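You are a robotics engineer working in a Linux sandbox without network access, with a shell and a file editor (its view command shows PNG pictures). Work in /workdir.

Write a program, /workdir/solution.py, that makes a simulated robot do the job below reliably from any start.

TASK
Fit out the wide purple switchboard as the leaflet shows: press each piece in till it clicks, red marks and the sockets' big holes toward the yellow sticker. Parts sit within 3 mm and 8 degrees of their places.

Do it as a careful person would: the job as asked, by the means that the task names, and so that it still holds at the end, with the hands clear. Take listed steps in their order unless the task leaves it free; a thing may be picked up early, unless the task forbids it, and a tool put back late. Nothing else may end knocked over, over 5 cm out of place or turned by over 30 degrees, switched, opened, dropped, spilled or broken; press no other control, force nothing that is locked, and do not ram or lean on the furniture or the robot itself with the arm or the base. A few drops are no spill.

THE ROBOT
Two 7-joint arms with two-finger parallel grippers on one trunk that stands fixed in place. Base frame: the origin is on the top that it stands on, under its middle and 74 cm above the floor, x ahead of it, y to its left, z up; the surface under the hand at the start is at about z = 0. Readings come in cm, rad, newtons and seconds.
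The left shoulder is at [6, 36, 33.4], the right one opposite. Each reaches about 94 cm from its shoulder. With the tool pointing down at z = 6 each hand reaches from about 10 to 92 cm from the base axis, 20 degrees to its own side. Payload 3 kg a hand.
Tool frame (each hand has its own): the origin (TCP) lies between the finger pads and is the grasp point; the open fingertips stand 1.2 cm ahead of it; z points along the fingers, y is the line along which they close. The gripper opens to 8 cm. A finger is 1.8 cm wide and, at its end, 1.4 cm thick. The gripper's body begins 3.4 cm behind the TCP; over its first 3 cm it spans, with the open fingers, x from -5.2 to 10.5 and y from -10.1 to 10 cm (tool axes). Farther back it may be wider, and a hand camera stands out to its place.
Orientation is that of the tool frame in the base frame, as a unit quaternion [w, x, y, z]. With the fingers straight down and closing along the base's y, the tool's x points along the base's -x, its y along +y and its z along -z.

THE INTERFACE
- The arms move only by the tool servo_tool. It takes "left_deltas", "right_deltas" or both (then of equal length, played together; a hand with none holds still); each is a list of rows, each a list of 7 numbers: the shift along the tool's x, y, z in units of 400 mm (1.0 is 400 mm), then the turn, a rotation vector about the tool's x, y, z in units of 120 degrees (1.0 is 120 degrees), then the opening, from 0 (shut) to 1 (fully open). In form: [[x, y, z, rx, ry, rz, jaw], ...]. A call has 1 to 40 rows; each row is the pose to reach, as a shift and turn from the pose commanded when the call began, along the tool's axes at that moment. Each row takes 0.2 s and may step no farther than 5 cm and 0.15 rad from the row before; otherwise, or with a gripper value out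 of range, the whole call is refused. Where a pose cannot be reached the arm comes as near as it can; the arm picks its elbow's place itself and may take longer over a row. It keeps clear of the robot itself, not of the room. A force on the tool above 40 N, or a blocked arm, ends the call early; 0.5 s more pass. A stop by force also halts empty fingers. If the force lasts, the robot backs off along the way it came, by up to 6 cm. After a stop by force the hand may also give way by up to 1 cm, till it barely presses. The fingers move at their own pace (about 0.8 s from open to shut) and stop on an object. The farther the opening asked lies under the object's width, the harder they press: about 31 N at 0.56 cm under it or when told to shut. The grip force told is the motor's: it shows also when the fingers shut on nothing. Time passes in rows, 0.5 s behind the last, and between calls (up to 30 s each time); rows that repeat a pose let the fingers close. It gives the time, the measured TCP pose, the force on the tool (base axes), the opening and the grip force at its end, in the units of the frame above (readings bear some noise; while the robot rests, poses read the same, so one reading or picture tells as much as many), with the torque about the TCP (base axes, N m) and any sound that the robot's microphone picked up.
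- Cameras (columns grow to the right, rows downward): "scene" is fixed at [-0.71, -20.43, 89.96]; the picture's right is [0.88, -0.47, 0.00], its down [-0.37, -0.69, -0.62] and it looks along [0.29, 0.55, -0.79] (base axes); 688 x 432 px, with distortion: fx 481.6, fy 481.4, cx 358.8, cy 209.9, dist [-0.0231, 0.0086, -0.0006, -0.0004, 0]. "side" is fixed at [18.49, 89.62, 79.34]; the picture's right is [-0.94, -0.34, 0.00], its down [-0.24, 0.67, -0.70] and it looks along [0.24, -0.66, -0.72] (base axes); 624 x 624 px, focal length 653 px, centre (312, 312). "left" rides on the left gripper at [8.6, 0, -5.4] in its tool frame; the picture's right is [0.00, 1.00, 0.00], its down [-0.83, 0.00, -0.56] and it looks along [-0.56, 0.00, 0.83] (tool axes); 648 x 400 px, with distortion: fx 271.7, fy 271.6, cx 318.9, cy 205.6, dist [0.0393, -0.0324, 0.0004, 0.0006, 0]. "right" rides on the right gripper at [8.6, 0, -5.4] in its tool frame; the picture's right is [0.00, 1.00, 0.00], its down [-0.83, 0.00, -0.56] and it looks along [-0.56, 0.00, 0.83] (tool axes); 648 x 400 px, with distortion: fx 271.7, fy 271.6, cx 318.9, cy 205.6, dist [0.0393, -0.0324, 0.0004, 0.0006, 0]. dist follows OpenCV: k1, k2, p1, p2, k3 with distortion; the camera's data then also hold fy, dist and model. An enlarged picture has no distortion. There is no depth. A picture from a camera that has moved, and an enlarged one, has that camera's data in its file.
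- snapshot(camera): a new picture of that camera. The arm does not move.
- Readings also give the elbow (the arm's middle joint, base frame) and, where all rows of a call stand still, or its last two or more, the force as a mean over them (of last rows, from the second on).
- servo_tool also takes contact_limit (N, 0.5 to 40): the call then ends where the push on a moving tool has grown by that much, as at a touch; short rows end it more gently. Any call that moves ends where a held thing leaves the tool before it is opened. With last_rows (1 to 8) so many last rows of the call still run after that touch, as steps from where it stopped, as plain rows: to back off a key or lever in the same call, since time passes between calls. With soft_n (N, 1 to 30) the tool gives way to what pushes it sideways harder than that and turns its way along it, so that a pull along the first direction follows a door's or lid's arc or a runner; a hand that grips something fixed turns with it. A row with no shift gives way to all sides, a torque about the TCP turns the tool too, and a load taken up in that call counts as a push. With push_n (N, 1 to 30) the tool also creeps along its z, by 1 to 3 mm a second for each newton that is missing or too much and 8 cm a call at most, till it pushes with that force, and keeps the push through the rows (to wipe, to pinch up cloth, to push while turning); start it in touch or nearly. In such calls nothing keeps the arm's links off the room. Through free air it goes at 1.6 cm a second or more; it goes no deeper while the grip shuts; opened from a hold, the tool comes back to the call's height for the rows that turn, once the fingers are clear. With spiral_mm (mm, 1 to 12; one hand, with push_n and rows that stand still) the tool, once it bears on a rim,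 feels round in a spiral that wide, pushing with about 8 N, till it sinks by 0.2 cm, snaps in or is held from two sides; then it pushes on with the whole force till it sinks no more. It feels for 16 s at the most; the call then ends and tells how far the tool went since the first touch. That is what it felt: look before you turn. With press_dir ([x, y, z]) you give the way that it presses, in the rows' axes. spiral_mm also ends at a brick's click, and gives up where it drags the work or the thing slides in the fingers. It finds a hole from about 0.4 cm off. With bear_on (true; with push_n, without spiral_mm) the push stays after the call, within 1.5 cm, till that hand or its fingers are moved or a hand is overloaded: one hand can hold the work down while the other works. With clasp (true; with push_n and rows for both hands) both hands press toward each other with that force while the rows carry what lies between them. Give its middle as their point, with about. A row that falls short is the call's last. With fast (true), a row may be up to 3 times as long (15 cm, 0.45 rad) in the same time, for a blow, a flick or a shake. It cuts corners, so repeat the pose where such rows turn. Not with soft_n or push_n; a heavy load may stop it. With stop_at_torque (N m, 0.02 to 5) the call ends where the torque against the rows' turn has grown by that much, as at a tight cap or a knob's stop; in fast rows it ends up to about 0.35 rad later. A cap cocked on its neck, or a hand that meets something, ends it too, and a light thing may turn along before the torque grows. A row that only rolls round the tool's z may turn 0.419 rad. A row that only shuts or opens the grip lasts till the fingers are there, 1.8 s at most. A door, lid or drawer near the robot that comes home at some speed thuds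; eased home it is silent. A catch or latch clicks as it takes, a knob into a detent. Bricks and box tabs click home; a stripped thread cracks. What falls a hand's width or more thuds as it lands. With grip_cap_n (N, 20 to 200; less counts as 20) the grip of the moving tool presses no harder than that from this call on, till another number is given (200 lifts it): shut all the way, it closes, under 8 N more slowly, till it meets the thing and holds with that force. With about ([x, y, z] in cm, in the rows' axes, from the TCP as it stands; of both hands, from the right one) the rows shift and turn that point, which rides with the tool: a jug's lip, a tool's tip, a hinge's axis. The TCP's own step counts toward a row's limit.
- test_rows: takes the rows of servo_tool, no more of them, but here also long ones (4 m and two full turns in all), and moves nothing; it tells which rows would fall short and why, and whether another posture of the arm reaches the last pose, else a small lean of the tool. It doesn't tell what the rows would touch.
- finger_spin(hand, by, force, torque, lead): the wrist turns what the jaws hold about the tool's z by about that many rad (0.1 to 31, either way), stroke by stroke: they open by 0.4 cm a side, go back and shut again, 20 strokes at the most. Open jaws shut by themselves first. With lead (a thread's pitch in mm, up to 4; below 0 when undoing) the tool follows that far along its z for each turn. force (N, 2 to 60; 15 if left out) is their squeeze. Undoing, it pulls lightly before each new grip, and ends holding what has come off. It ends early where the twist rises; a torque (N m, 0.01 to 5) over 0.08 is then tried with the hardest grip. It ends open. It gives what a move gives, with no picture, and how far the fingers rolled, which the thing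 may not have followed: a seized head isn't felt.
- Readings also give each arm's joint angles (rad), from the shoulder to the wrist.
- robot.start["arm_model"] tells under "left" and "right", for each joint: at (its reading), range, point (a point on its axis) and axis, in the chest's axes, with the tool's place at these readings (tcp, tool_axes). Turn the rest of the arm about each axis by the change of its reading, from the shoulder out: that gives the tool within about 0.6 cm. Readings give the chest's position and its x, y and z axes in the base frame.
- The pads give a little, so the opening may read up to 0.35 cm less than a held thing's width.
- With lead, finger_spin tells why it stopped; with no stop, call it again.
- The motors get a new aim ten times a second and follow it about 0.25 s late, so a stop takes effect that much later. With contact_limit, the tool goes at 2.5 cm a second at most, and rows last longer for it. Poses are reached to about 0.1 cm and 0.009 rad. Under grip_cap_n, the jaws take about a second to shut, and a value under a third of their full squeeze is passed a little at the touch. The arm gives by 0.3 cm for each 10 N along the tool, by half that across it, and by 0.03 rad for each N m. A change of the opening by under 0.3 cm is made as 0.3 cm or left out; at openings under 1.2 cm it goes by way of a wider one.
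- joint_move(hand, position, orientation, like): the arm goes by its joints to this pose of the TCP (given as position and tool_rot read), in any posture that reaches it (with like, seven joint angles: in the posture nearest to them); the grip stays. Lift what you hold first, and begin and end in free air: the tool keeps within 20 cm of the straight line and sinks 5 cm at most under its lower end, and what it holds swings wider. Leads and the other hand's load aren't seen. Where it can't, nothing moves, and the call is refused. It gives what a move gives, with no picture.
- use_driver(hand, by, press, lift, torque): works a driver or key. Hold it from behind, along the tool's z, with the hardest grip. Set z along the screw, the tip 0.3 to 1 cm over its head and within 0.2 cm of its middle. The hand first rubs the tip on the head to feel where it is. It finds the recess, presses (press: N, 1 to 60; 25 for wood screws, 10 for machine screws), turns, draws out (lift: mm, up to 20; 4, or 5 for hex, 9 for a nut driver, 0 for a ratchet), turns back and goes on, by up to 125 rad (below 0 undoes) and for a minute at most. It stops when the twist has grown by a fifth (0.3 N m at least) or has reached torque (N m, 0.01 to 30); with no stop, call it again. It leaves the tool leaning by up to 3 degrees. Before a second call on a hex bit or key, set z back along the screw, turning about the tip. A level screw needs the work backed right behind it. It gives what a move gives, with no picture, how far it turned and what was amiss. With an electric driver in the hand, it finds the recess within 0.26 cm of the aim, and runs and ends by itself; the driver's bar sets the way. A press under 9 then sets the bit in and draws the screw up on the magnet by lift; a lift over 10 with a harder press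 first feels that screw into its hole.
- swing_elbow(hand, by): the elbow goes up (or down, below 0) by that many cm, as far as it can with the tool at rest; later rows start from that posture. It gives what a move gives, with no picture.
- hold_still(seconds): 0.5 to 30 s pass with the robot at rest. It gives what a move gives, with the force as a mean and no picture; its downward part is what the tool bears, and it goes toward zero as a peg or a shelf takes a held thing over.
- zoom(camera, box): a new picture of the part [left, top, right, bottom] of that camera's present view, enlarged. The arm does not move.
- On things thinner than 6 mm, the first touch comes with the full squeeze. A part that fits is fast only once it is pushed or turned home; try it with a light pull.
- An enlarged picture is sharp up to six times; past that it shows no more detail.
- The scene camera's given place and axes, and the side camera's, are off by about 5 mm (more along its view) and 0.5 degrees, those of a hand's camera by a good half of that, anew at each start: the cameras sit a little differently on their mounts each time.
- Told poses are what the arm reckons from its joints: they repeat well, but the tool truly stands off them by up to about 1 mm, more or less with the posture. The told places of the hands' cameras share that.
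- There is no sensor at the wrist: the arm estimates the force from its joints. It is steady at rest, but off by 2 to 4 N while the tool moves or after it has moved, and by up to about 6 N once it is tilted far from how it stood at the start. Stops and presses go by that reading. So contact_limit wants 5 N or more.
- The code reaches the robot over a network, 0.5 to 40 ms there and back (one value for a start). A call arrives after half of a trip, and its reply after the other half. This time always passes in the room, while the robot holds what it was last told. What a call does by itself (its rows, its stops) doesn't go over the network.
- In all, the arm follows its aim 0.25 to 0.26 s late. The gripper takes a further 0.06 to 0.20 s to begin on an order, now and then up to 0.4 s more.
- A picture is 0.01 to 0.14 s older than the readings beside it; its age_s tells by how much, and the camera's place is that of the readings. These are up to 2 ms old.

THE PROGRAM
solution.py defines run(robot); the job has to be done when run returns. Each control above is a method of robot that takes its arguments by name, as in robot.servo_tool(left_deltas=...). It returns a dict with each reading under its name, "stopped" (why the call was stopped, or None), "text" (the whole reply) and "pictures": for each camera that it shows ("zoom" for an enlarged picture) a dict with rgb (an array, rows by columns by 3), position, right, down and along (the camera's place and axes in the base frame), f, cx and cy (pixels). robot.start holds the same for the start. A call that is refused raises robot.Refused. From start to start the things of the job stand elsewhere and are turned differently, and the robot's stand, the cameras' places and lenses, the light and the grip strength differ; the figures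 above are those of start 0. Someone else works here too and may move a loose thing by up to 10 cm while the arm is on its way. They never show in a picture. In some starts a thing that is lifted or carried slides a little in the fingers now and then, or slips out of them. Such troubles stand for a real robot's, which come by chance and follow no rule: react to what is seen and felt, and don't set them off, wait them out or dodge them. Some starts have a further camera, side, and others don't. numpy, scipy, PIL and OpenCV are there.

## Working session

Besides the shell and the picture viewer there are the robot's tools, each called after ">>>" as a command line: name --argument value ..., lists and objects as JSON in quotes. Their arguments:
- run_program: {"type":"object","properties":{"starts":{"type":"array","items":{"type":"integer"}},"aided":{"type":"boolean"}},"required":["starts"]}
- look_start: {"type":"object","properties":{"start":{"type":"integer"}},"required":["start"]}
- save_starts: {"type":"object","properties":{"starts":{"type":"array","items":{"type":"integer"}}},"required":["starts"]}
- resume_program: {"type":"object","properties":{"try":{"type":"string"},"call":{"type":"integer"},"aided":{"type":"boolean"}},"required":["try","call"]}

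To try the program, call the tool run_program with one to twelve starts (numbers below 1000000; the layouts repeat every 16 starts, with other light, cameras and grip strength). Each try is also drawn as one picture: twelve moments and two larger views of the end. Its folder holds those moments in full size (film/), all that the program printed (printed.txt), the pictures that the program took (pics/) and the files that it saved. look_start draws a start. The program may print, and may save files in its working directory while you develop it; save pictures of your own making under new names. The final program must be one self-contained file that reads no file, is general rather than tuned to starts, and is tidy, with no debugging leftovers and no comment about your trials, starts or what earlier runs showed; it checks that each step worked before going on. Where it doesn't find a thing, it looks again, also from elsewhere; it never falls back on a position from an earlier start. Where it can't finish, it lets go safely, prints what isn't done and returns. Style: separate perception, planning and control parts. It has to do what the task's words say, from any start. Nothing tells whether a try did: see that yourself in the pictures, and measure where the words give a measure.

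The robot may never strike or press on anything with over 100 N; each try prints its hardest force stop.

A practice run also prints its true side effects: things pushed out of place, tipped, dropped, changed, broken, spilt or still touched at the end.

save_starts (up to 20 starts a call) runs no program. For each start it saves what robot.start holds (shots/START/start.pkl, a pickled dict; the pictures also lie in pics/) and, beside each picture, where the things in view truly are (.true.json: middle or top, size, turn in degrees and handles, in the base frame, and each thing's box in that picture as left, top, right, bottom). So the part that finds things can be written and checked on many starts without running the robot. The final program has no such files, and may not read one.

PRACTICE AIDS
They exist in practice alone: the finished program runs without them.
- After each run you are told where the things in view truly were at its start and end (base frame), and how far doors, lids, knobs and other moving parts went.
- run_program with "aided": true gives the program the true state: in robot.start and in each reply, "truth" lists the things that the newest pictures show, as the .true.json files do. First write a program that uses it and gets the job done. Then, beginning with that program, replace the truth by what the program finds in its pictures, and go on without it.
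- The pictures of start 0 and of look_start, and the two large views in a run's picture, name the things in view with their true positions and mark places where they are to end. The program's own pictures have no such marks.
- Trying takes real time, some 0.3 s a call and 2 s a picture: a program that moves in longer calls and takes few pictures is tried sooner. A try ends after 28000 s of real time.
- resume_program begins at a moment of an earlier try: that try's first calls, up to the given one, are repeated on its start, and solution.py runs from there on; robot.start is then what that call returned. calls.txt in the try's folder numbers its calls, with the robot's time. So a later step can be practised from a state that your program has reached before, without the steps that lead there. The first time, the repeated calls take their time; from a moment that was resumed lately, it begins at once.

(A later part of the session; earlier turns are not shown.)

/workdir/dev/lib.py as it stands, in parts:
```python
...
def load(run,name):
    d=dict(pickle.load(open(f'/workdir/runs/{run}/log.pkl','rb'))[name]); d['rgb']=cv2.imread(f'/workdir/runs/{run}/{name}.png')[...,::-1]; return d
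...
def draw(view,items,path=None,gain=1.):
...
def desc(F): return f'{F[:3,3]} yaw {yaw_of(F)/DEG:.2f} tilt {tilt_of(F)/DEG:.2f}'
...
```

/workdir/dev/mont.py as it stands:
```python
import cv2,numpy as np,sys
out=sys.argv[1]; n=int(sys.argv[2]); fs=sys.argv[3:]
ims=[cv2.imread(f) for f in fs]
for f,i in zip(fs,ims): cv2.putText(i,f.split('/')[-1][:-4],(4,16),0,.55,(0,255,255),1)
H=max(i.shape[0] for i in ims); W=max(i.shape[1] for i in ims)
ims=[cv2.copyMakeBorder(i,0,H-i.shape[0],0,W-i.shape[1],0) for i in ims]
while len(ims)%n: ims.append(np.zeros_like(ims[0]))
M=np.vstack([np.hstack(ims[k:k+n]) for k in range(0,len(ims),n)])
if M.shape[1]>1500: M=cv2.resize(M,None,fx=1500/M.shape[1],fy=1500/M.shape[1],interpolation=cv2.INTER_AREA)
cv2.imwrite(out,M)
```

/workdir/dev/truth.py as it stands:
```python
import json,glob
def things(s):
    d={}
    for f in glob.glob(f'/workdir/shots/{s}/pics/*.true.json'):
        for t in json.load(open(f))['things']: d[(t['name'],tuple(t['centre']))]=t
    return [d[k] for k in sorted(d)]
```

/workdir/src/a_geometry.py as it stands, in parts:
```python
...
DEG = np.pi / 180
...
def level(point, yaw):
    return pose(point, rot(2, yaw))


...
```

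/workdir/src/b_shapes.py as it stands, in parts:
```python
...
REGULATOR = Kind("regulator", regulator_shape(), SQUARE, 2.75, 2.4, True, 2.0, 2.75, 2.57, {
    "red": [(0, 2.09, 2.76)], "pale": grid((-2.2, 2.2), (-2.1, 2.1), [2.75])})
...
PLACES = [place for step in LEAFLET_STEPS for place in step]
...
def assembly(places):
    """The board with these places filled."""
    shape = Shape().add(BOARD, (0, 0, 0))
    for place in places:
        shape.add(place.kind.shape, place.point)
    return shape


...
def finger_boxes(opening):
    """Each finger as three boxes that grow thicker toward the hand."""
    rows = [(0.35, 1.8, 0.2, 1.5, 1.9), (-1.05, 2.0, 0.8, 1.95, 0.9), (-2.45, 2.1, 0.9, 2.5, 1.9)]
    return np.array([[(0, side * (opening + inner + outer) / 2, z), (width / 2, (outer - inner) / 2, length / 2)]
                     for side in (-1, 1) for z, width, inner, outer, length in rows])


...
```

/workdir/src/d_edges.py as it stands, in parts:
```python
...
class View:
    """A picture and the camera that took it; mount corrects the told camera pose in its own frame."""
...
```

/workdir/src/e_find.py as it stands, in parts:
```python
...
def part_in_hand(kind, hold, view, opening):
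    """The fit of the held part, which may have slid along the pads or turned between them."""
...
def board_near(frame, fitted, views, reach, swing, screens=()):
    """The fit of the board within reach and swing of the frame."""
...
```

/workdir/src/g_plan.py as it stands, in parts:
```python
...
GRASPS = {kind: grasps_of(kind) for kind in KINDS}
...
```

```bash
cd /workdir/runs/014_start0; sed -n 84,230p debug.txt | grep -v "part_in_hand\|^      [a-z]" | cut -c1-170; python3 ../../dev/mont.py /tmp/m.png 2 z0025.jpg z0028.jpg z0030.jpg z0143.jpg z0113.jpg z0141.jpg 2>&1 | tail -1; ls z01[0-4]*
```

```text
[  49 t  94.7 r  109] transfer =========== socket (-5.1, 3, -1.25) left from [44.83  2.94 -0.  ] y45.1 t0.0 cost 2.1 grasp 0.0 w 5.6 direct (0.4s)
[  50 t 116.3 r  116]       joint l 0  [44.8   2.85 13.96] F [2.1 2.6 0.9] o 7.99  
[  51 t 116.3 r  117] review socket [44.93  3.03 -0.  ] y45.4 t0.0 (0.3s)
[  52 t 117.6 r  118]       servo l 1  [44.83  2.87 13.98] F [2.  1.7 0.8] o 6.79  
[  53 t 122.1 r  119]       servo l 20 {'contact_limit': 12} [44.93  3.12  4.98] F [ 1.8 -0.1  0.7] o 6.79  
[  54 t 124.8 r  120]       servo l 11 {'contact_limit': 12} [44.97  3.07  1.95] F [0.1 0.6 1.4] o 6.79  
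[  55 t 126.2 r  121]       servo l 1  [44.95  3.04  1.97] F [-0.1  0.4  1.5] o 5.52  
[  56 t 127.9 r  122]       servo l 6  [44.89  3.06 14.  ] F [ 0.5  2.  -0.3] o 5.52  
[  57 t 132.8 r  125]       joint l 0  [40.73 30.78 13.97] F [ 1.4  0.  -0.1] o 5.52  
[  58 t 132.8 r  126] sight_held hold [-0.06 -0.01  2.03] moved [-0.06 -0.01  0.06] turn [ 0.09 -0.33 -0.2 ] (0.1s)
[  58 t 132.8 r  127] board_near [37.65 25.74  5.  ] y-92.8 t0.1 sup 1.00 n 199 (0.1s)
[  59 t 135.3 r  128]       servo l 9 {'contact_limit': 12} [41.06 30.66 10.03] F [0.7 1.1 1.8] o 5.52  
[  60 t 137.4 r  130]       servo l 8 {'contact_limit': 12} [40.89 30.7   7.69] F [-0.1  1.2  0.4] o 5.52  
[  61 t 137.4 r  130] sight_held hold [-0.06 -0.01  2.03] moved [ 0. -0. -0.] turn [ 0.03 -0.02 -0.02] (0.1s)
[  61 t 137.4 r  130] board_near [37.64 25.75  4.99] y-92.8 t0.2 sup 0.95 n 60 (0.1s)
[  62 t 139.9 r  132]       servo l 9 {'contact_limit': 7} [40.92 30.7   6.58] F [1.  1.1 1.3] o 5.52  
[  63 t 139.9 r  133] sight_held hold [-0.07 -0.01  2.03] moved [-0.01 -0.    0.  ] turn [ 0.01 -0.01  0.01] (0.1s)
[  63 t 139.9 r  133] board_near [37.64 25.75  4.98] y-92.8 t0.0 sup 1.00 n 43 (0.0s)
[  64 t 141.0 r  133]       servo l 1  [40.92 30.7   6.58] F [1.1 0.8 1.7] o 6.22  
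[  65 t 141.9 r  134]       servo l 2  [40.96 30.72  8.39] F [ 1.2  0.7 -0.5] o 6.22  
[  66 t 141.9 r  134] board_near [37.67 25.76  4.97] y-92.9 t0.2 sup 1.00 n 78 (0.0s)
[  66 t 141.9 r  134] part_in_place [40.93 30.72  3.86] y-92.9 t0.1 sup 1.00 n 110 (0.1s)
[  66 t 141.9 r  134] height_in_place socket 0.124 (0.1s)
[  67 t 143.3 r  135]       servo l 1  [40.91 30.74  8.41] F [ 2.8  1.5 -0.9] o 1.55  
[  68 t 144.6 r  135]       servo l 4 {'contact_limit': 12} [40.9  30.66  7.08] F [0.7 1.  2.1] o 1.55  
[  69 t 148.6 r  138]       servo l 23 {'contact_limit': 28} [40.92 30.61  6.59] F [-0.5  0.   4.5] o 1.55 stopped in row 18 (left hand): the force on the tool changed by
[  70 t 150.1 r  138]       servo l 2  [40.95 30.82  8.85] F [ 2.2  0.8 -1.9] o 6.25  
[  71 t 150.1 r  139] board_near [37.66 25.75  4.97] y-92.9 t0.1 sup 1.00 n 79 (0.0s)
[  71 t 150.1 r  139] part_in_place [40.92 30.69  3.73] y-92.7 t0.1 sup 1.00 n 89 (0.1s)
[  71 t 150.1 r  139] height_in_place socket 0.002 (0.1s)
[  72 t 151.5 r  140]       servo l 4  [40.68 30.75 13.96] F [ 1.2  1.3 -1.7] o 6.25  
[  72 t 151.5 r  140] transfer =========== socket (1.8, 3, -1.25) left from [25.36  2.2  -0.  ] y49.5 t0.0 cost 2.3 grasp 0.0 w 5.4 direct (0.3s)
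[  73 t 155.0 r  141]       joint l 0  [25.33  2.21 14.02] F [1.4 2.2 1. ] o 6.25  
[  74 t 155.0 r  142] review socket [25.47  2.22 -0.  ] y49.7 t0.0 (0.3s)
[  75 t 156.5 r  143]       servo l 1  [25.34  2.22 14.02] F [1.3 2.1 1.2] o 6.65  
[  76 t 161.0 r  145]       servo l 20 {'contact_limit': 12} [25.49  2.18  4.92] F [0.7 0.8 1.1] o 6.65  
[  77 t 163.5 r  146]       servo l 10 {'contact_limit': 12} [25.47  2.21  1.98] F [1.  0.5 1. ] o 6.65  
[  78 t 165.1 r  146]       servo l 1  [25.47  2.2   1.97] F [0.8 0.6 1.1] o 5.32  
[  79 t 166.8 r  148]       servo l 6  [25.45  2.29 13.98] F [ 0.3  1.8 -1.1] o 5.32  
[  80 t 171.8 r  151]       joint l 0  [40.54 23.8  14.  ] F [ 0.8 -0.4 -0.2] o 5.32  
[  81 t 171.8 r  152] sight_held hold [-0.12 -0.05  1.97] moved [-0.12 -0.05 -0.  ] turn [ 1.62 -1.5   1.06] (0.1s)
[  81 t 171.8 r  152] board_near [37.63 25.77  4.99] y-92.9 t0.0 sup 0.90 n 170 (0.1s)
[  82 t 174.6 r  154]       servo l 10 {'contact_limit': 12} [40.55 23.78  9.94] F [2.4 0.4 1.3] o 5.32  
[  83 t 176.7 r  155]       servo l 8 {'contact_limit': 12} [40.52 23.67  7.65] F [0.8 1.  1.2] o 5.32  
[  84 t 176.7 r  156] sight_held hold [-0.05 -0.01  2.05] moved [0.07 0.04 0.08] turn [-1.55  1.51 -0.92] (0.1s)
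[  84 t 176.7 r  156] board_near [37.64 25.79  4.98] y-92.9 t0.1 sup 0.97 n 76 (0.1s)
[  85 t 179.1 r  157]       servo l 9 {'contact_limit': 7} [40.54 23.78  6.69] F [0.8 0.9 2.1] o 5.32  
[  86 t 179.1 r  158] sight_held hold [-0.06 -0.01  2.05] moved [-0.01  0.    0.  ] turn [ 0.    0.01 -0.03] (0.1s)
[  86 t 179.1 r  158] board_near [37.63 25.19  5.  ] y-92.9 t0.2 sup 0.71 n 40 (0.1s)
[  87 t 180.8 r  159]       servo l 1  [40.52 23.78  6.69] F [0.8 1.1 2.1] o 6.02  
[  88 t 181.7 r  159]       servo l 2  [40.55 23.74  8.42] F [ 0.1  1.2 -1. ] o 6.02  
[  89 t 181.7 r  160] board_near [37.63 25.78  4.99] y-92.9 t0.1 sup 0.92 n 90 (0.1s)
[  89 t 181.7 r  160] part_in_place [40.53 23.84  3.86] y-92.4 t0.1 sup 1.00 n 110 (0.1s)
[  89 t 181.7 r  160] height_in_place socket 0.127 (0.2s)
[  90 t 182.9 r  160]       servo l 1  [40.55 23.75  8.41] F [ 0.4  1.3 -0.9] o 1.56  
[  91 t 184.2 r  161]       servo l 4 {'contact_limit': 12} [40.53 23.86  7.08] F [0.1 1.4 0.8] o 1.56  
[  92 t 188.2 r  164]       servo l 23 {'contact_limit': 28} [40.61 23.8   6.62] F [0.6 2.  1.2] o 1.56 stopped in row 18 (left hand): the force on the tool changed by as
[  93 t 189.7 r  165]       servo l 2  [40.5  23.87  8.87] F [-0.1  0.6 -0.1] o 5.98  
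[  94 t 189.7 r  165] board_near [37.59 25.82  5.03] y-92.6 t0.9 sup 0.70 n 68 (0.1s)
[  94 t 189.7 r  165] part_in_place [40.54 23.84  3.74] y-92.6 t0.2 sup 1.00 n 91 (0.1s)
[  94 t 189.7 r  165] height_in_place socket -0.029 (0.1s)
[  95 t 191.1 r  166]       servo l 4  [40.58 23.83 13.95] F [ 0.9  0.7 -0.8] o 5.98  
[  95 t 191.1 r  166] transfer =========== regulator (9.1, 3, -2.4) right from [10.26  9.75 -0.  ] y146.8 t0.0 cost 2.3 grasp 0.0 w 5.6 direct (0.1s)
[  96 t 194.7 r  167]       joint l 0  [49.06 42.93 68.71] F [2.3 0.9 0. ] o 5.98  
[  97 t 198.5 r  169]       joint r 0  [32.93  4.18 14.4 ] F [0.9 0.9 2.2] o 8.0  
[  98 t 200.2 r  170]       joint r 0  [10.26  9.71 13.97] F [-1.4 -1.2 -0.1] o 8.0  
[  99 t 200.2 r  171] review regulator [10.37  9.79 -0.  ] y146.7 t0.0 (0.2s)
[ 100 t 201.3 r  172]       servo r 1  [10.23  9.72 13.98] F [-2.  -2.2 -0.4] o 6.8  
[ 101 t 205.2 r  173]       servo r 17 {'contact_limit': 12} [10.38  9.79  6.15] F [-0.3 -1.2  1. ] o 6.8  
[ 102 t 207.9 r  175]       servo r 11 {'contact_limit': 12} [10.37  9.78  3.14] F [ 0.1 -0.6  0.8] o 6.8  
[ 103 t 209.3 r  176]       servo r 1  [10.36  9.79  3.15] F [-0.5 -2.   1.2] o 5.52  
[ 104 t 210.8 r  177]       servo r 5  [10.41  9.76 13.97] F [-2.  -1.6  0. ] o 3.12 stopped in row 5 (right hand): the held thing left the tool; the commanded pose is no
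[ 104 t 210.8 r  177] !!!!!! SETBACK the right hand met something on its way
[ 105 t 212.9 r  179]       joint r 0  [19.74  8.93  9.9 ] F [-1.8 -1.7  0.4] o 0.0  
[ 106 t 214.7 r  179]       joint r 0  [39.03  3.   14.07] F [-2.  -0.6 -1.3] o 0.0  
[ 107 t 218.6 r  181]       servo r 17 {'contact_limit': 12} [38.98  3.01  6.07] F [-2.5 -1.   0.9] o 0.0  
[ 108 t 221.3 r  182]       servo r 11 {'contact_limit': 7} [39.01  3.01  2.93] F [-1.1  0.5  0.3] o 0.0  
[ 109 t 222.6 r  183]       servo r 1  [39.01  3.01  2.94] F [-1.2  0.4  0.2] o 6.62  
[ 110 t 224.3 r  184]       servo r 6  [38.98  2.94 14.09] F [-2.6 -1.  -0.1] o 6.62  
[ 110 t 224.3 r  184] transfer =========== regulator (9.1, 3, -2.4) right from [39.  3.  0.] y45.0 t0.0 cost 1.3 grasp 0.0 w 5.4 direct (0.1s)
[ 111 t 226.0 r  184]       joint l 0  [45.41 41.7  72.87] F [ 1.5  2.  -0.7] o 5.98  
[ 112 t 228.4 r  185]       joint r 0  [39.05  2.97 13.98] F [-0.8 -0.7  0.1] o 6.62  
[ 113 t 228.4 r  186] !!!!!! SETBACK the regulator is not where it was
[ 114 t 232.3 r  188]       joint r 0  [ 46.27 -42.1   71.96] F [-2.3 -1.9 -0.6] o 6.62  
[ 115 t 234.2 r  189]       joint l 0  [37.29 -4.41 42.68] F [ 1.7 -0.4  1.2] o 5.98  
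[ 116 t 235.3 r  189]       servo l 1  [37.29 -4.4  42.66] F [ 1.6 -0.3  1. ] o 7.97  
[ 121 t 237.7 r  192]       joint l 0  [37.28 43.65 42.66] F [ 0.9 -0.2  0.5] o 7.97  
[ 125 t 237.7 r  194] board_near [37.52 25.98  4.95] y87.1 t0.3 sup 0.29 n 165 (0.5s)
[ 125 t 237.7 r  195] board_near [37.54 26.    4.97] y-92.9 t0.5 sup 0.91 n 445 (0.5s)
[ 125 t 237.7 r  195] board_near [38.05 36.76  4.98] y87.1 t0.1 sup 0.21 n 117 (0.5s)
[ 125 t 237.7 r  196] board_near [38.07 36.73  5.08] y-93.0 t0.3 sup 0.28 n 134 (0.5s)
[ 125 t 237.7 r  196] board_near [37.58 25.55  4.49] y87.2 t0.4 sup 0.30 n 180 (0.4s)
[ 125 t 237.7 r  197] board_near [37.57 25.8   4.73] y-93.0 t0.3 sup 0.97 n 474 (0.4s)
[ 125 t 237.7 r  197] board_near [38.68 41.14  5.47] y86.1 t0.1 sup 0.12 n 84 (0.4s)
[ 125 t 237.7 r  197] board_near [38.23 40.23  4.92] y-93.1 t0.1 sup 0.16 n 85 (0.4s)
[ 125 t 237.7 r  212] survey [37.57 25.8   5.  ] y-93.0 t0.0
[ 125 t 237.7 r  212] transfer =========== regulator (9.1, 3, -2.4) left from [25.21  1.23 -0.  ] y151.4 t0.0 cost 1.3 grasp 0.0 w 5.6 direct (0.2s)
[ 126 t 259.1 r  224]       joint l 0  [25.2   1.18 13.97] F [1.2 1.4 0.4] o 7.97  
[ 127 t 259.1 r  225] review regulator [25.37  1.13 -0.  ] y151.4 t0.0 (0.2s)
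[ 128 t 261.4 r  226]       joint l 0  [25.38  1.1  14.07] F [0.3 0.5 0.4] o 7.97  
[ 129 t 262.3 r  227]       servo l 1  [25.41  1.1  13.99] F [0.7 0.8 1.5] o 6.77  
[ 130 t 266.2 r  229]       servo l 17 {'contact_limit': 12} [25.35  1.13  6.15] F [0.1 0.3 0.9] o 6.77  
[ 131 t 268.9 r  231]       servo l 11 {'contact_limit': 12} [25.38  1.15  3.08] F [-0.2  0.4  1.6] o 6.77  
[ 132 t 270.5 r  232]       servo l 1  [25.37  1.15  3.08] F [0.3 0.5 0.7] o 5.51  
[ 133 t 272.2 r  235]       servo l 6  [25.39  1.13 14.  ] F [ 0.6  1.2 -1.6] o 5.5  
[ 134 t 274.8 r  238]       joint l 0  [40.08 16.61 14.  ] F [ 0.5 -1.1  0.1] o 5.5  
[ 135 t 274.8 r  239] sight_held hold [-0.14 -0.06  3.17] moved [-0.14 -0.06  0.05] turn [ 1.14  0.02 -0.52] (0.1s)
[ 135 t 274.8 r  239] board_near [37.73 25.84  4.98] y-92.4 t0.6 sup 0.79 n 336 (0.2s)
[ 136 t 277.0 r  242]       servo l 7 {'contact_limit': 12} [40.24 16.52 11.05] F [-0.1  1.4  0.5] o 5.5  
[ 137 t 279.1 r  244]       servo l 8 {'contact_limit': 12} [40.24 16.59  8.78] F [0.4 0.4 1.2] o 5.5  
[ 138 t 279.1 r  245] sight_held hold [-0.16 -0.06  3.17] moved [-0.02 -0.    0.  ] turn [ 0.03 -0.18  0.14] (0.1s)
[ 138 t 279.1 r  245] board_near [37.6  25.87  5.13] y-93.2 t0.8 sup 0.80 n 72 (0.0s)
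[ 139 t 281.8 r  248]       servo l 9 {'contact_limit': 7} [39.98 16.63  8.07] F [0.6 1.1 0.4] o 5.5 stopped in row 9 (left hand): the force on the tool changed by as muc
[ 140 t 281.8 r  248] sight_held hold [-0.12 -0.07  3.18] moved [ 0.04 -0.01  0.01] turn [0.2  0.69 0.23] (0.1s)
[ 140 t 281.8 r  248] board_near [37.57 25.89  5.11] y-92.4 t0.7 sup 0.76 n 47 (0.0s)
[ 141 t 283.3 r  250]       servo l 1  [39.98 16.63  8.06] F [0.6 1.3 0.4] o 6.2  
[ 142 t 284.2 r  250]       servo l 2  [39.97 16.59  9.81] F [ 0.6  0.9 -0.3] o 6.2  
[ 143 t 284.2 r  251] board_near [37.52 25.83  5.15] y-92.2 t0.8 sup 0.61 n 64 (0.1s)
[ 143 t 284.2 r  251] part_in_place [40.16 16.65  2.89] y-93.0 t4.9 sup 0.38 n 43 (0.1s)
[ 143 t 284.2 r  251] !!!!!! SETBACK the regulator does not stand in its place
[ 144 t 285.5 r  252]       servo l 3  [40.06 16.49 14.08] F [-0.1  1.6 -2. ] o 6.2  
[ 145 t 288.9 r  255]       joint l 0  [45.4  41.75 72.93] F [1.4 0.2 0. ] o 6.2  
[ 146 t 291.9 r  257]       joint r 0  [34.12 -6.34 42.65] F [-0.2  0.5 -1.9] o 6.62  
[ 147 t 292.8 r  258]       servo r 1  [34.12 -6.33 42.65] F [-0.5  0.8 -2. ] o 8.0  
[ 152 t 295.2 r  262]       joint r 0  [ 46.28 -42.23  71.96] F [-0.3 -1.   0.7] o 8.0  
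[ 153 t 297.8 r  264]       joint l 0  [34.08 41.67 42.62] F [ 1.5 -0.9  1.8] o 6.2  
AttributeError: 'NoneType' object has no attribute 'shape'
z0113.jpg
z0117.jpg
z0118.jpg
z0119.jpg
z0120.jpg
z0122.jpg
z0123.jpg
z0124.jpg
z0125.jpg
z0127.jpg
z0135.jpg
z0138.jpg
z0140.jpg
z0143.jpg
z0148.jpg
z0149.jpg
```

```bash
cd /workdir/runs/014_start0; python3 ../../dev/mont.py /tmp/m.png 2 z0030.jpg z0086.jpg z0135.jpg z0138.jpg z0140.jpg z0143.jpg; sed -n 100,112p calls.txt | cut -c1-250
```

```text
100 201.3 s servo_tool
101 205.2 s servo_tool
102 207.9 s servo_tool
103 209.3 s servo_tool
104 210.8 s servo_tool
105 212.9 s joint_move
106 214.7 s joint_move
107 218.6 s servo_tool
108 221.3 s servo_tool
109 222.6 s servo_tool
110 224.3 s servo_tool
111 226.0 s joint_move
112 228.4 s joint_move
```

View /tmp/m.png

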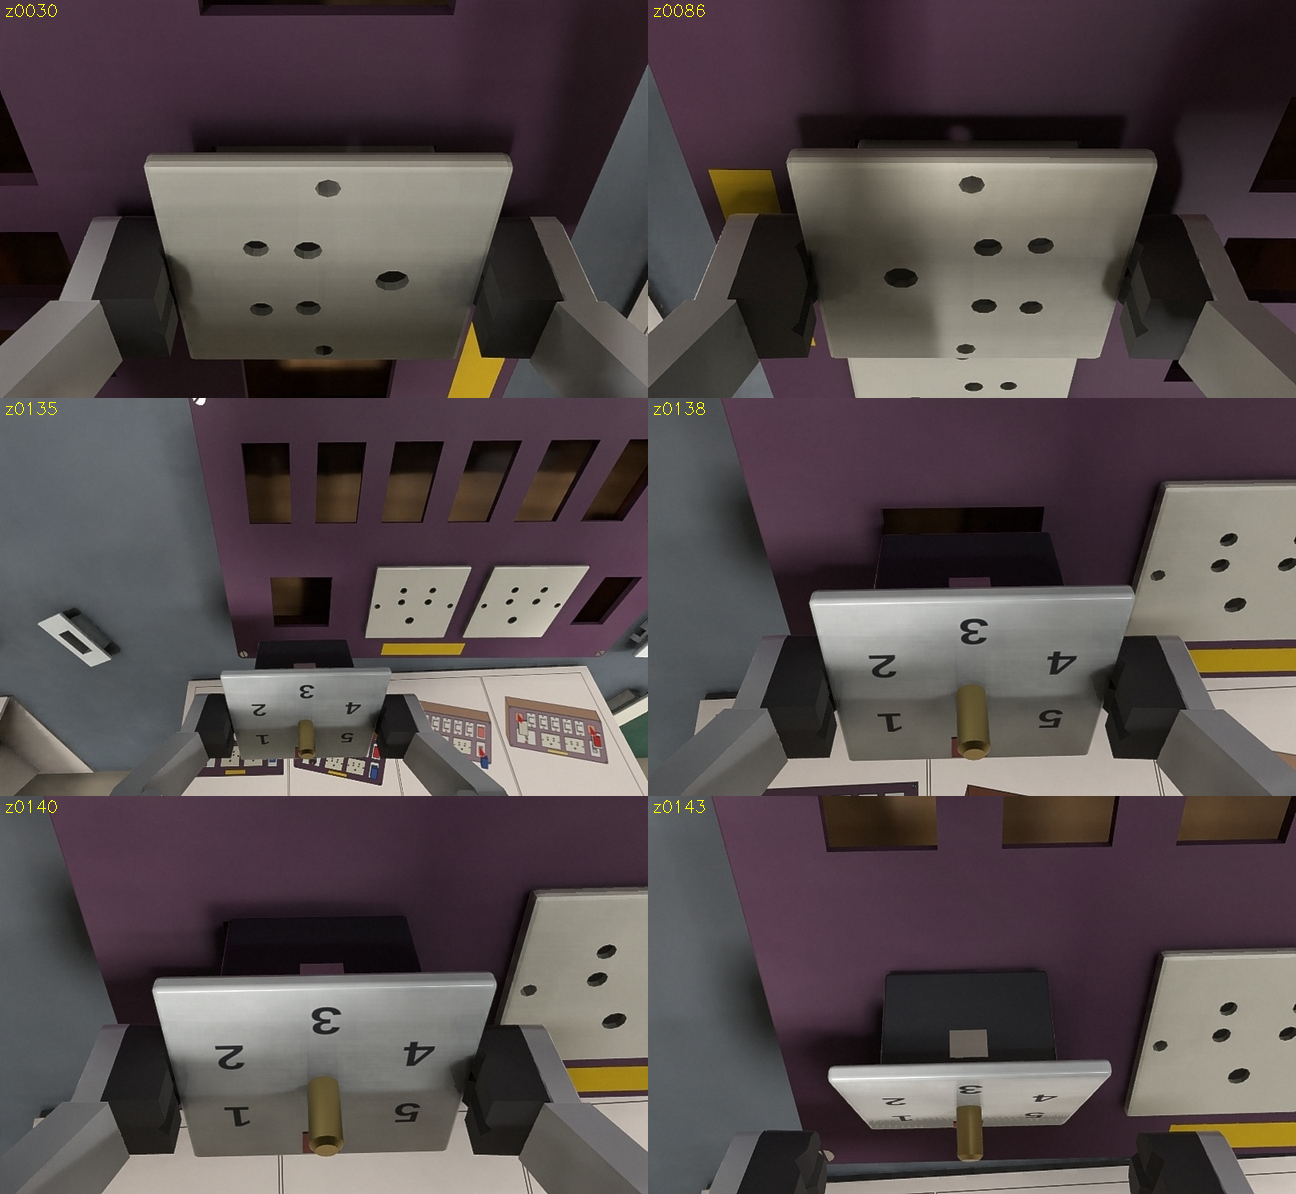

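```bash
cd /workdir/dev; cat >> lib.py <<'E'
def zview(run,n):
    run=run if run.startswith('/') else '/workdir/runs/'+run
    d=pickle.load(open(f'{run}/views.pkl','rb'))[f'z{n:04d}']; T=d['told']
    v=View(dict(rgb=cv2.imread(f'{run}/z{n:04d}.jpg')[...,::-1],position=T[:3,3],right=T[:3,0],down=T[:3,1],along=T[:3,2],f=d['focal'][0],fy=d['focal'][1],cx=d['middle'][0]+.5,cy=d['middle'][1]+.5),d['mount'])
    v.tool,v.opening,v.mount=d['tool'],d['opening'],d['mount']
    return v
E
cat > t18.py <<'E'
from lib import *
B=level((37.64,25.77,5),-92.9*DEG)
g=[g for g in GRASPS[REGULATOR] if g.fits]
for k,n in enumerate((135,138,140,143)):
    v=zview('014_start0',n); sc=[(v.tool,finger_boxes(v.opening))]; items=[]
    if n<143:
        f=max((part_in_hand(REGULATOR,x.held,v,v.opening) for x in g),key=lambda f:f.seen); sc.append((f.frame,REGULATOR.shape.boxes)); items.append((REGULATOR.shape,f.frame,sc[:1])); print(desc(f.frame),f.support)
    for fitted in ((),PLACES[:2]):
        b=board_near(B,fitted,[v],0.6,0,sc); print(n,len(fitted),desc(b.frame),b.support,b.seen)
    draw(v,items+[(assembly(tuple(PLACES[:2])),b.frame,sc)],f'/tmp/d{k}.png',1.3)
print(v.mount)
E
python3 t18.py; python3 mont.py /tmp/m.png 2 /tmp/d[0-3].png; grep calibrate ../runs/014*/debug.txt
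```

```text
[40.241 16.565 10.855] yaw -92.83 tilt 1.09 0.8089957437221554
135 0 [37.63  25.807  5.019] yaw -92.83 tilt 0.23 0.7626464227179311 161.6810416162014
135 2 [37.628 25.808  5.027] yaw -92.84 tilt 0.16 0.7547786689686532 295.87323823571205
[40.383 16.604  5.624] yaw -92.49 tilt 0.37 0.6923481777094412
138 0 [37.89  25.683  4.791] yaw -93.44 tilt 0.24 0.5913616121860973 33.707611894607545
138 2 [37.68  25.784  5.001] yaw -93.01 tilt 0.32 0.9479948175757118 84.37153876423835
[40.049 16.654  4.903] yaw -93.29 tilt 1.81 0.7505420957354532
140 0 [37.693 25.796  4.952] yaw -92.66 tilt 0.06 0.5362267355765065 16.6230288028717
140 2 [37.692 25.8    4.965] yaw -92.56 tilt 0.10 0.9710221943308095 59.23235385417938
143 0 [37.132 25.951  5.29 ] yaw -92.71 tilt 0.23 0.5454964755186393 36.548263859748836
143 2 [37.606 25.879  5.009] yaw -92.62 tilt 0.52 0.6604872238740587 75.29554352164268
[[ 1.     0.001 -0.002 -0.312]
 [-0.001  1.     0.    -0.229]
 [ 0.002 -0.     1.     0.149]
 [ 0.     0.     0.     1.   ]]
../runs/014_start0/debug.txt:[   2 t   1.6 r    2] calibrate left True [-0.31 -0.23  0.15] (0.4s)
../runs/014_start0/debug.txt:[   4 t   4.1 r    4] calibrate right True [0.13 0.14 0.25] (0.3s)
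../runs/014_start1/debug.txt:[   2 t   1.8 r    2] calibrate left True [ 0.01  0.06 -0.34] (0.4s)
../runs/014_start1/debug.txt:[   4 t   4.4 r    5] calibrate right True [-0.1  -0.17 -0.38] (0.4s)
```

View /tmp/m.png

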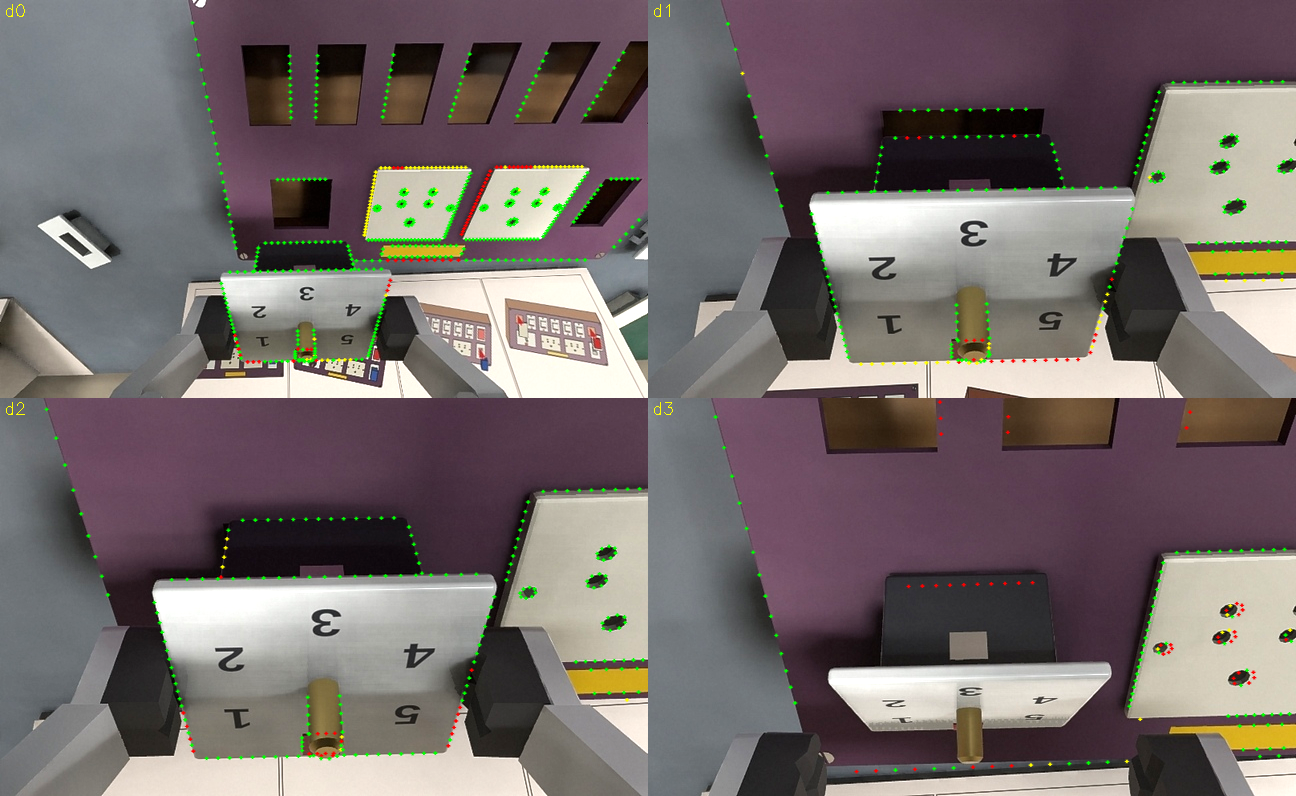

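```bash
cd /workdir/runs/014_start1; grep -n "=====\|!!!!\|height_in\|stopped" debug.txt | cut -c1-175 | head -70
```

```text
30:[  16 t  15.6 r   41] transfer =========== socket (-5.1, 3, -1.25) left from [ 22.11 -11.71  -0.  ] y-68.7 t0.0 cost 1.3 grasp 0.0 w 5.6 direct (0.6s)
38:[  23 t  55.4 r   59] !!!!!! SETBACK the fingers did not close on the socket
64:[  35 t  62.8 r   91] transfer =========== socket (-5.1, 3, -1.25) left from [ 30.33 -12.21  -0.  ] y-87.5 t0.0 cost 1.3 grasp 0.0 w 5.4 direct (0.4s)
89:[  52 t 113.6 r  116] height_in_place socket 0.136 (0.1s)
92:[  55 t 120.4 r  119]       servo l 22 {'contact_limit': 28} [36.05 14.04  6.61] F [-1.2  1.2  5.3] o 1.62 stopped in row 19 (left hand): the force on the tool changed by a
96:[  57 t 121.4 r  121] height_in_place socket 0.016 (0.1s)
98:[  58 t 122.8 r  121] transfer =========== socket (1.8, 3, -1.25) left from [ 16.63 -13.15  -0.  ] y-70.3 t0.0 cost 1.2 grasp 0.0 w 5.4 direct (0.0s)
124:[  76 t 150.4 r  139] height_in_place socket 0.129 (0.1s)
127:[  79 t 157.2 r  143]       servo l 23 {'contact_limit': 28} [36.49  7.1   6.59] F [-2.2  0.8  4.4] o 1.65 stopped in row 18 (left hand): the force on the tool changed by 
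131:[  81 t 158.7 r  145] height_in_place socket 0.008 (0.1s)
133:[  82 t 160.2 r  145] transfer =========== regulator (9.1, 3, -2.4) left from [ 39.7  -12.26  -0.  ] y-164.3 t0.0 cost 0.7 grasp 0.0 w 5.4 direct (0.0s)
158:[  99 t 184.6 r  163] height_in_place regulator 0.149 (0.1s)
161:[ 102 t 192.3 r  167]       servo l 22 {'contact_limit': 28} [37.08 -0.13  6.62] F [0.3 1.7 2.4] o 2.03 stopped in row 20 (left hand): the force on the tool changed by as 
165:[ 104 t 193.2 r  168] height_in_place regulator 0.018 (0.1s)
167:[ 105 t 194.5 r  169] transfer =========== fuse holder (-10.8, 3, -1.35) left from [ 41.24 -22.24  -0.  ] y44.7 t0.0 cost 2.1 grasp 0.0 w 5.8 direct (0.3s)
192:[ 122 t 224.2 r  195] height_in_place fuse holder 1.153 (0.1s)
195:[ 125 t 233.1 r  204]       servo l 34 {'contact_limit': 28} [35.55 19.72  6.59] F [-0.4  1.8  2.5] o 2.58 stopped in row 29 (left hand): the force on the tool changed by 
199:[ 127 t 234.0 r  206] height_in_place fuse holder -0.022 (0.1s)
201:[ 128 t 235.5 r  208] transfer =========== switch (-7.2, -4, -1.35) right from [36.53 30.37 -0.  ] y-103.5 t0.0 cost 2.0 grasp 0.0 w 5.8 direct (0.9s)
228:[ 147 t 266.1 r  238] height_in_place switch 0.133 (0.1s)
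231:[ 150 t 272.8 r  247]       servo r 22 {'contact_limit': 28} [28.83 15.6   6.55] F [-0.8  0.1  4.7] o 3.42 stopped in row 17 (right hand): the force on the tool passed its
235:[ 152 t 273.8 r  248] height_in_place switch -0.016 (0.1s)
237:[ 153 t 275.3 r  250] transfer =========== switch (-3.6, -4, -1.35) right from [28.77 35.63 -0.  ] y-10.2 t0.0 cost 2.3 grasp 0.0 w 5.8 direct (0.6s)
273:[ 177 t 306.8 r  286] height_in_place switch 0.099 (0.1s)
276:[ 180 t 314.1 r  295]       servo r 21 {'contact_limit': 28} [29.13 12.12  6.59] F [-0.3  0.3  2.6] o 3.42 stopped in row 20 (right hand): the force on the tool changed by
280:[ 182 t 315.1 r  297] height_in_place switch -0.003 (0.1s)
282:[ 183 t 316.6 r  298] transfer =========== switch (0.0, -4, -1.35) right from [18.92 10.31 -0.  ] y53.5 t0.0 cost 2.8 grasp 0.0 w 5.8 direct (0.2s)
316:[ 205 t 351.4 r  339]       servo r 10 {'contact_limit': 7} [29.41  8.29  7.01] F [-0.4  1.1  1.5] o 5.71 stopped in row 10 (right hand): the force on the tool changed by 
324:[ 209 t 353.5 r  343] !!!!!! SETBACK the switch does not stand in its place
359:[ 259 t 454.8 r  480] transfer =========== switch (0.0, -4, -1.35) left from [38.25 39.43 -0.  ] y-50.2 t0.0 cost 4.0 grasp 0.0 w 5.8 direct (0.1s)
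373:[ 271 t 487.5 r  502]       servo l 8 {'contact_limit': 12} [29.51  8.41  8.96] F [-0.2  1.6  1.2] o 5.71 stopped in row 7 (left hand): the force on the tool changed by as
374:[ 271 t 487.5 r  502] !!!!!! SETBACK the switch met something above its place
378:[ 275 t 498.9 r  512]       servo l 11 {'contact_limit': 7} [ 39.07 -12.01   2.16] F [-1.7  1.   0.4] o 5.71 stopped in row 11 (left hand): the force on the tool changed b
415:[ 327 t 607.2 r  652] transfer =========== switch (0.0, -4, -1.35) right from [ 39.05 -12.    -0.  ] y-89.5 t0.0 cost 3.1 grasp 0.0 w 5.8 direct (0.1s)
428:[ 338 t 635.2 r  670]       servo r 8 {'contact_limit': 12} [29.47  8.45  8.82] F [-0.2  0.4  3.3] o 5.71 stopped in row 7 (right hand): the force on the tool changed by a
429:[ 338 t 635.2 r  670] !!!!!! SETBACK the switch met something above its place
433:[ 342 t 647.1 r  680]       servo r 11 {'contact_limit': 7} [ 32.96 -15.     2.12] F [1.  1.6 1.7] o 5.71 stopped in row 11 (right hand): the force on the tool changed by 
468:[ 392 t 747.1 r  792] transfer =========== switch (0.0, -4, -1.35) right from [ 32.96 -15.01  -0.  ] y-89.9 t0.0 cost 3.0 grasp 0.0 w 5.8 direct (0.1s)
481:[ 403 t 774.5 r  807]       servo r 8 {'contact_limit': 12} [29.47  8.5   8.78] F [0.2 1.1 1.9] o 5.71 stopped in row 7 (right hand): the force on the tool changed by as m
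482:[ 403 t 774.5 r  807] !!!!!! SETBACK the switch met something above its place
486:[ 407 t 786.5 r  817]       servo r 11 {'contact_limit': 7} [ 39.04 -12.04   2.08] F [0.1 1.1 3.4] o 5.71 stopped in row 11 (right hand): the force on the tool changed by 
521:[ 457 t 886.8 r  928] transfer =========== switch (0.0, -4, -1.35) left from [ 39.09 -12.02  -0.  ] y-135.0 t0.0 cost 2.7 grasp 0.0 w 5.8 direct (0.0s)
536:[ 470 t 917.1 r  946]       servo l 8 {'contact_limit': 12} [29.46  8.47  8.86] F [-0.2  0.7 -1.1] o 5.71 stopped in row 7 (left hand): the force on the tool changed by as
537:[ 470 t 917.1 r  946] !!!!!! SETBACK the switch met something above its place
571:[ 519 t1011.9 r 1066] transfer =========== switch (0.0, -4, -1.35) right from [ 32.98 -15.12  -0.  ] y-134.9 t0.0 cost 3.0 grasp 0.0 w 5.8 direct (0.1s)
584:[ 530 t1039.8 r 1082]       servo r 8 {'contact_limit': 12} [29.47  8.48  8.73] F [0.7 0.4 1.3] o 5.68 stopped in row 7 (right hand): the force on the tool changed by as m
585:[ 530 t1039.8 r 1082] !!!!!! SETBACK the switch met something above its place
589:[ 534 t1052.3 r 1093]       servo r 11 {'contact_limit': 7} [ 38.92 -12.05   1.98] F [0.2 0.3 1.9] o 5.68 stopped in row 11 (right hand): the force on the tool changed by 
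624:[ 584 t1157.2 r 1222] transfer =========== switch (0.0, -4, -1.35) right from [ 38.96 -11.98  -0.  ] y-135.1 t0.0 cost 2.4 grasp 0.0 w 5.8 direct (0.1s)
637:[ 595 t1186.6 r 1239]       servo r 9 {'contact_limit': 12} [29.51  8.42  8.88] F [-0.1  1.3  0.6] o 5.71 stopped in row 8 (right hand): the force on the tool changed by a
638:[ 595 t1186.6 r 1239] !!!!!! SETBACK the switch met something above its place
642:[ 599 t1200.5 r 1251]       servo r 11 {'contact_limit': 7} [ 39.   -12.01   2.08] F [-0.2 -0.3  2.2] o 5.71 stopped in row 11 (right hand): the force on the tool changed 
677:[ 649 t1314.2 r 1394] transfer =========== switch (0.0, -4, -1.35) right from [ 39.03 -12.04  -0.  ] y134.6 t0.0 cost 3.2 grasp 0.0 w 5.8 direct (0.1s)
691:[ 661 t1347.0 r 1415]       servo r 8 {'contact_limit': 12} [29.41  8.55  8.84] F [ 0.5 -0.1  1.9] o 5.71 stopped in row 8 (right hand): the force on the tool changed by a
692:[ 661 t1347.0 r 1415] !!!!!! SETBACK the switch met something above its place
```

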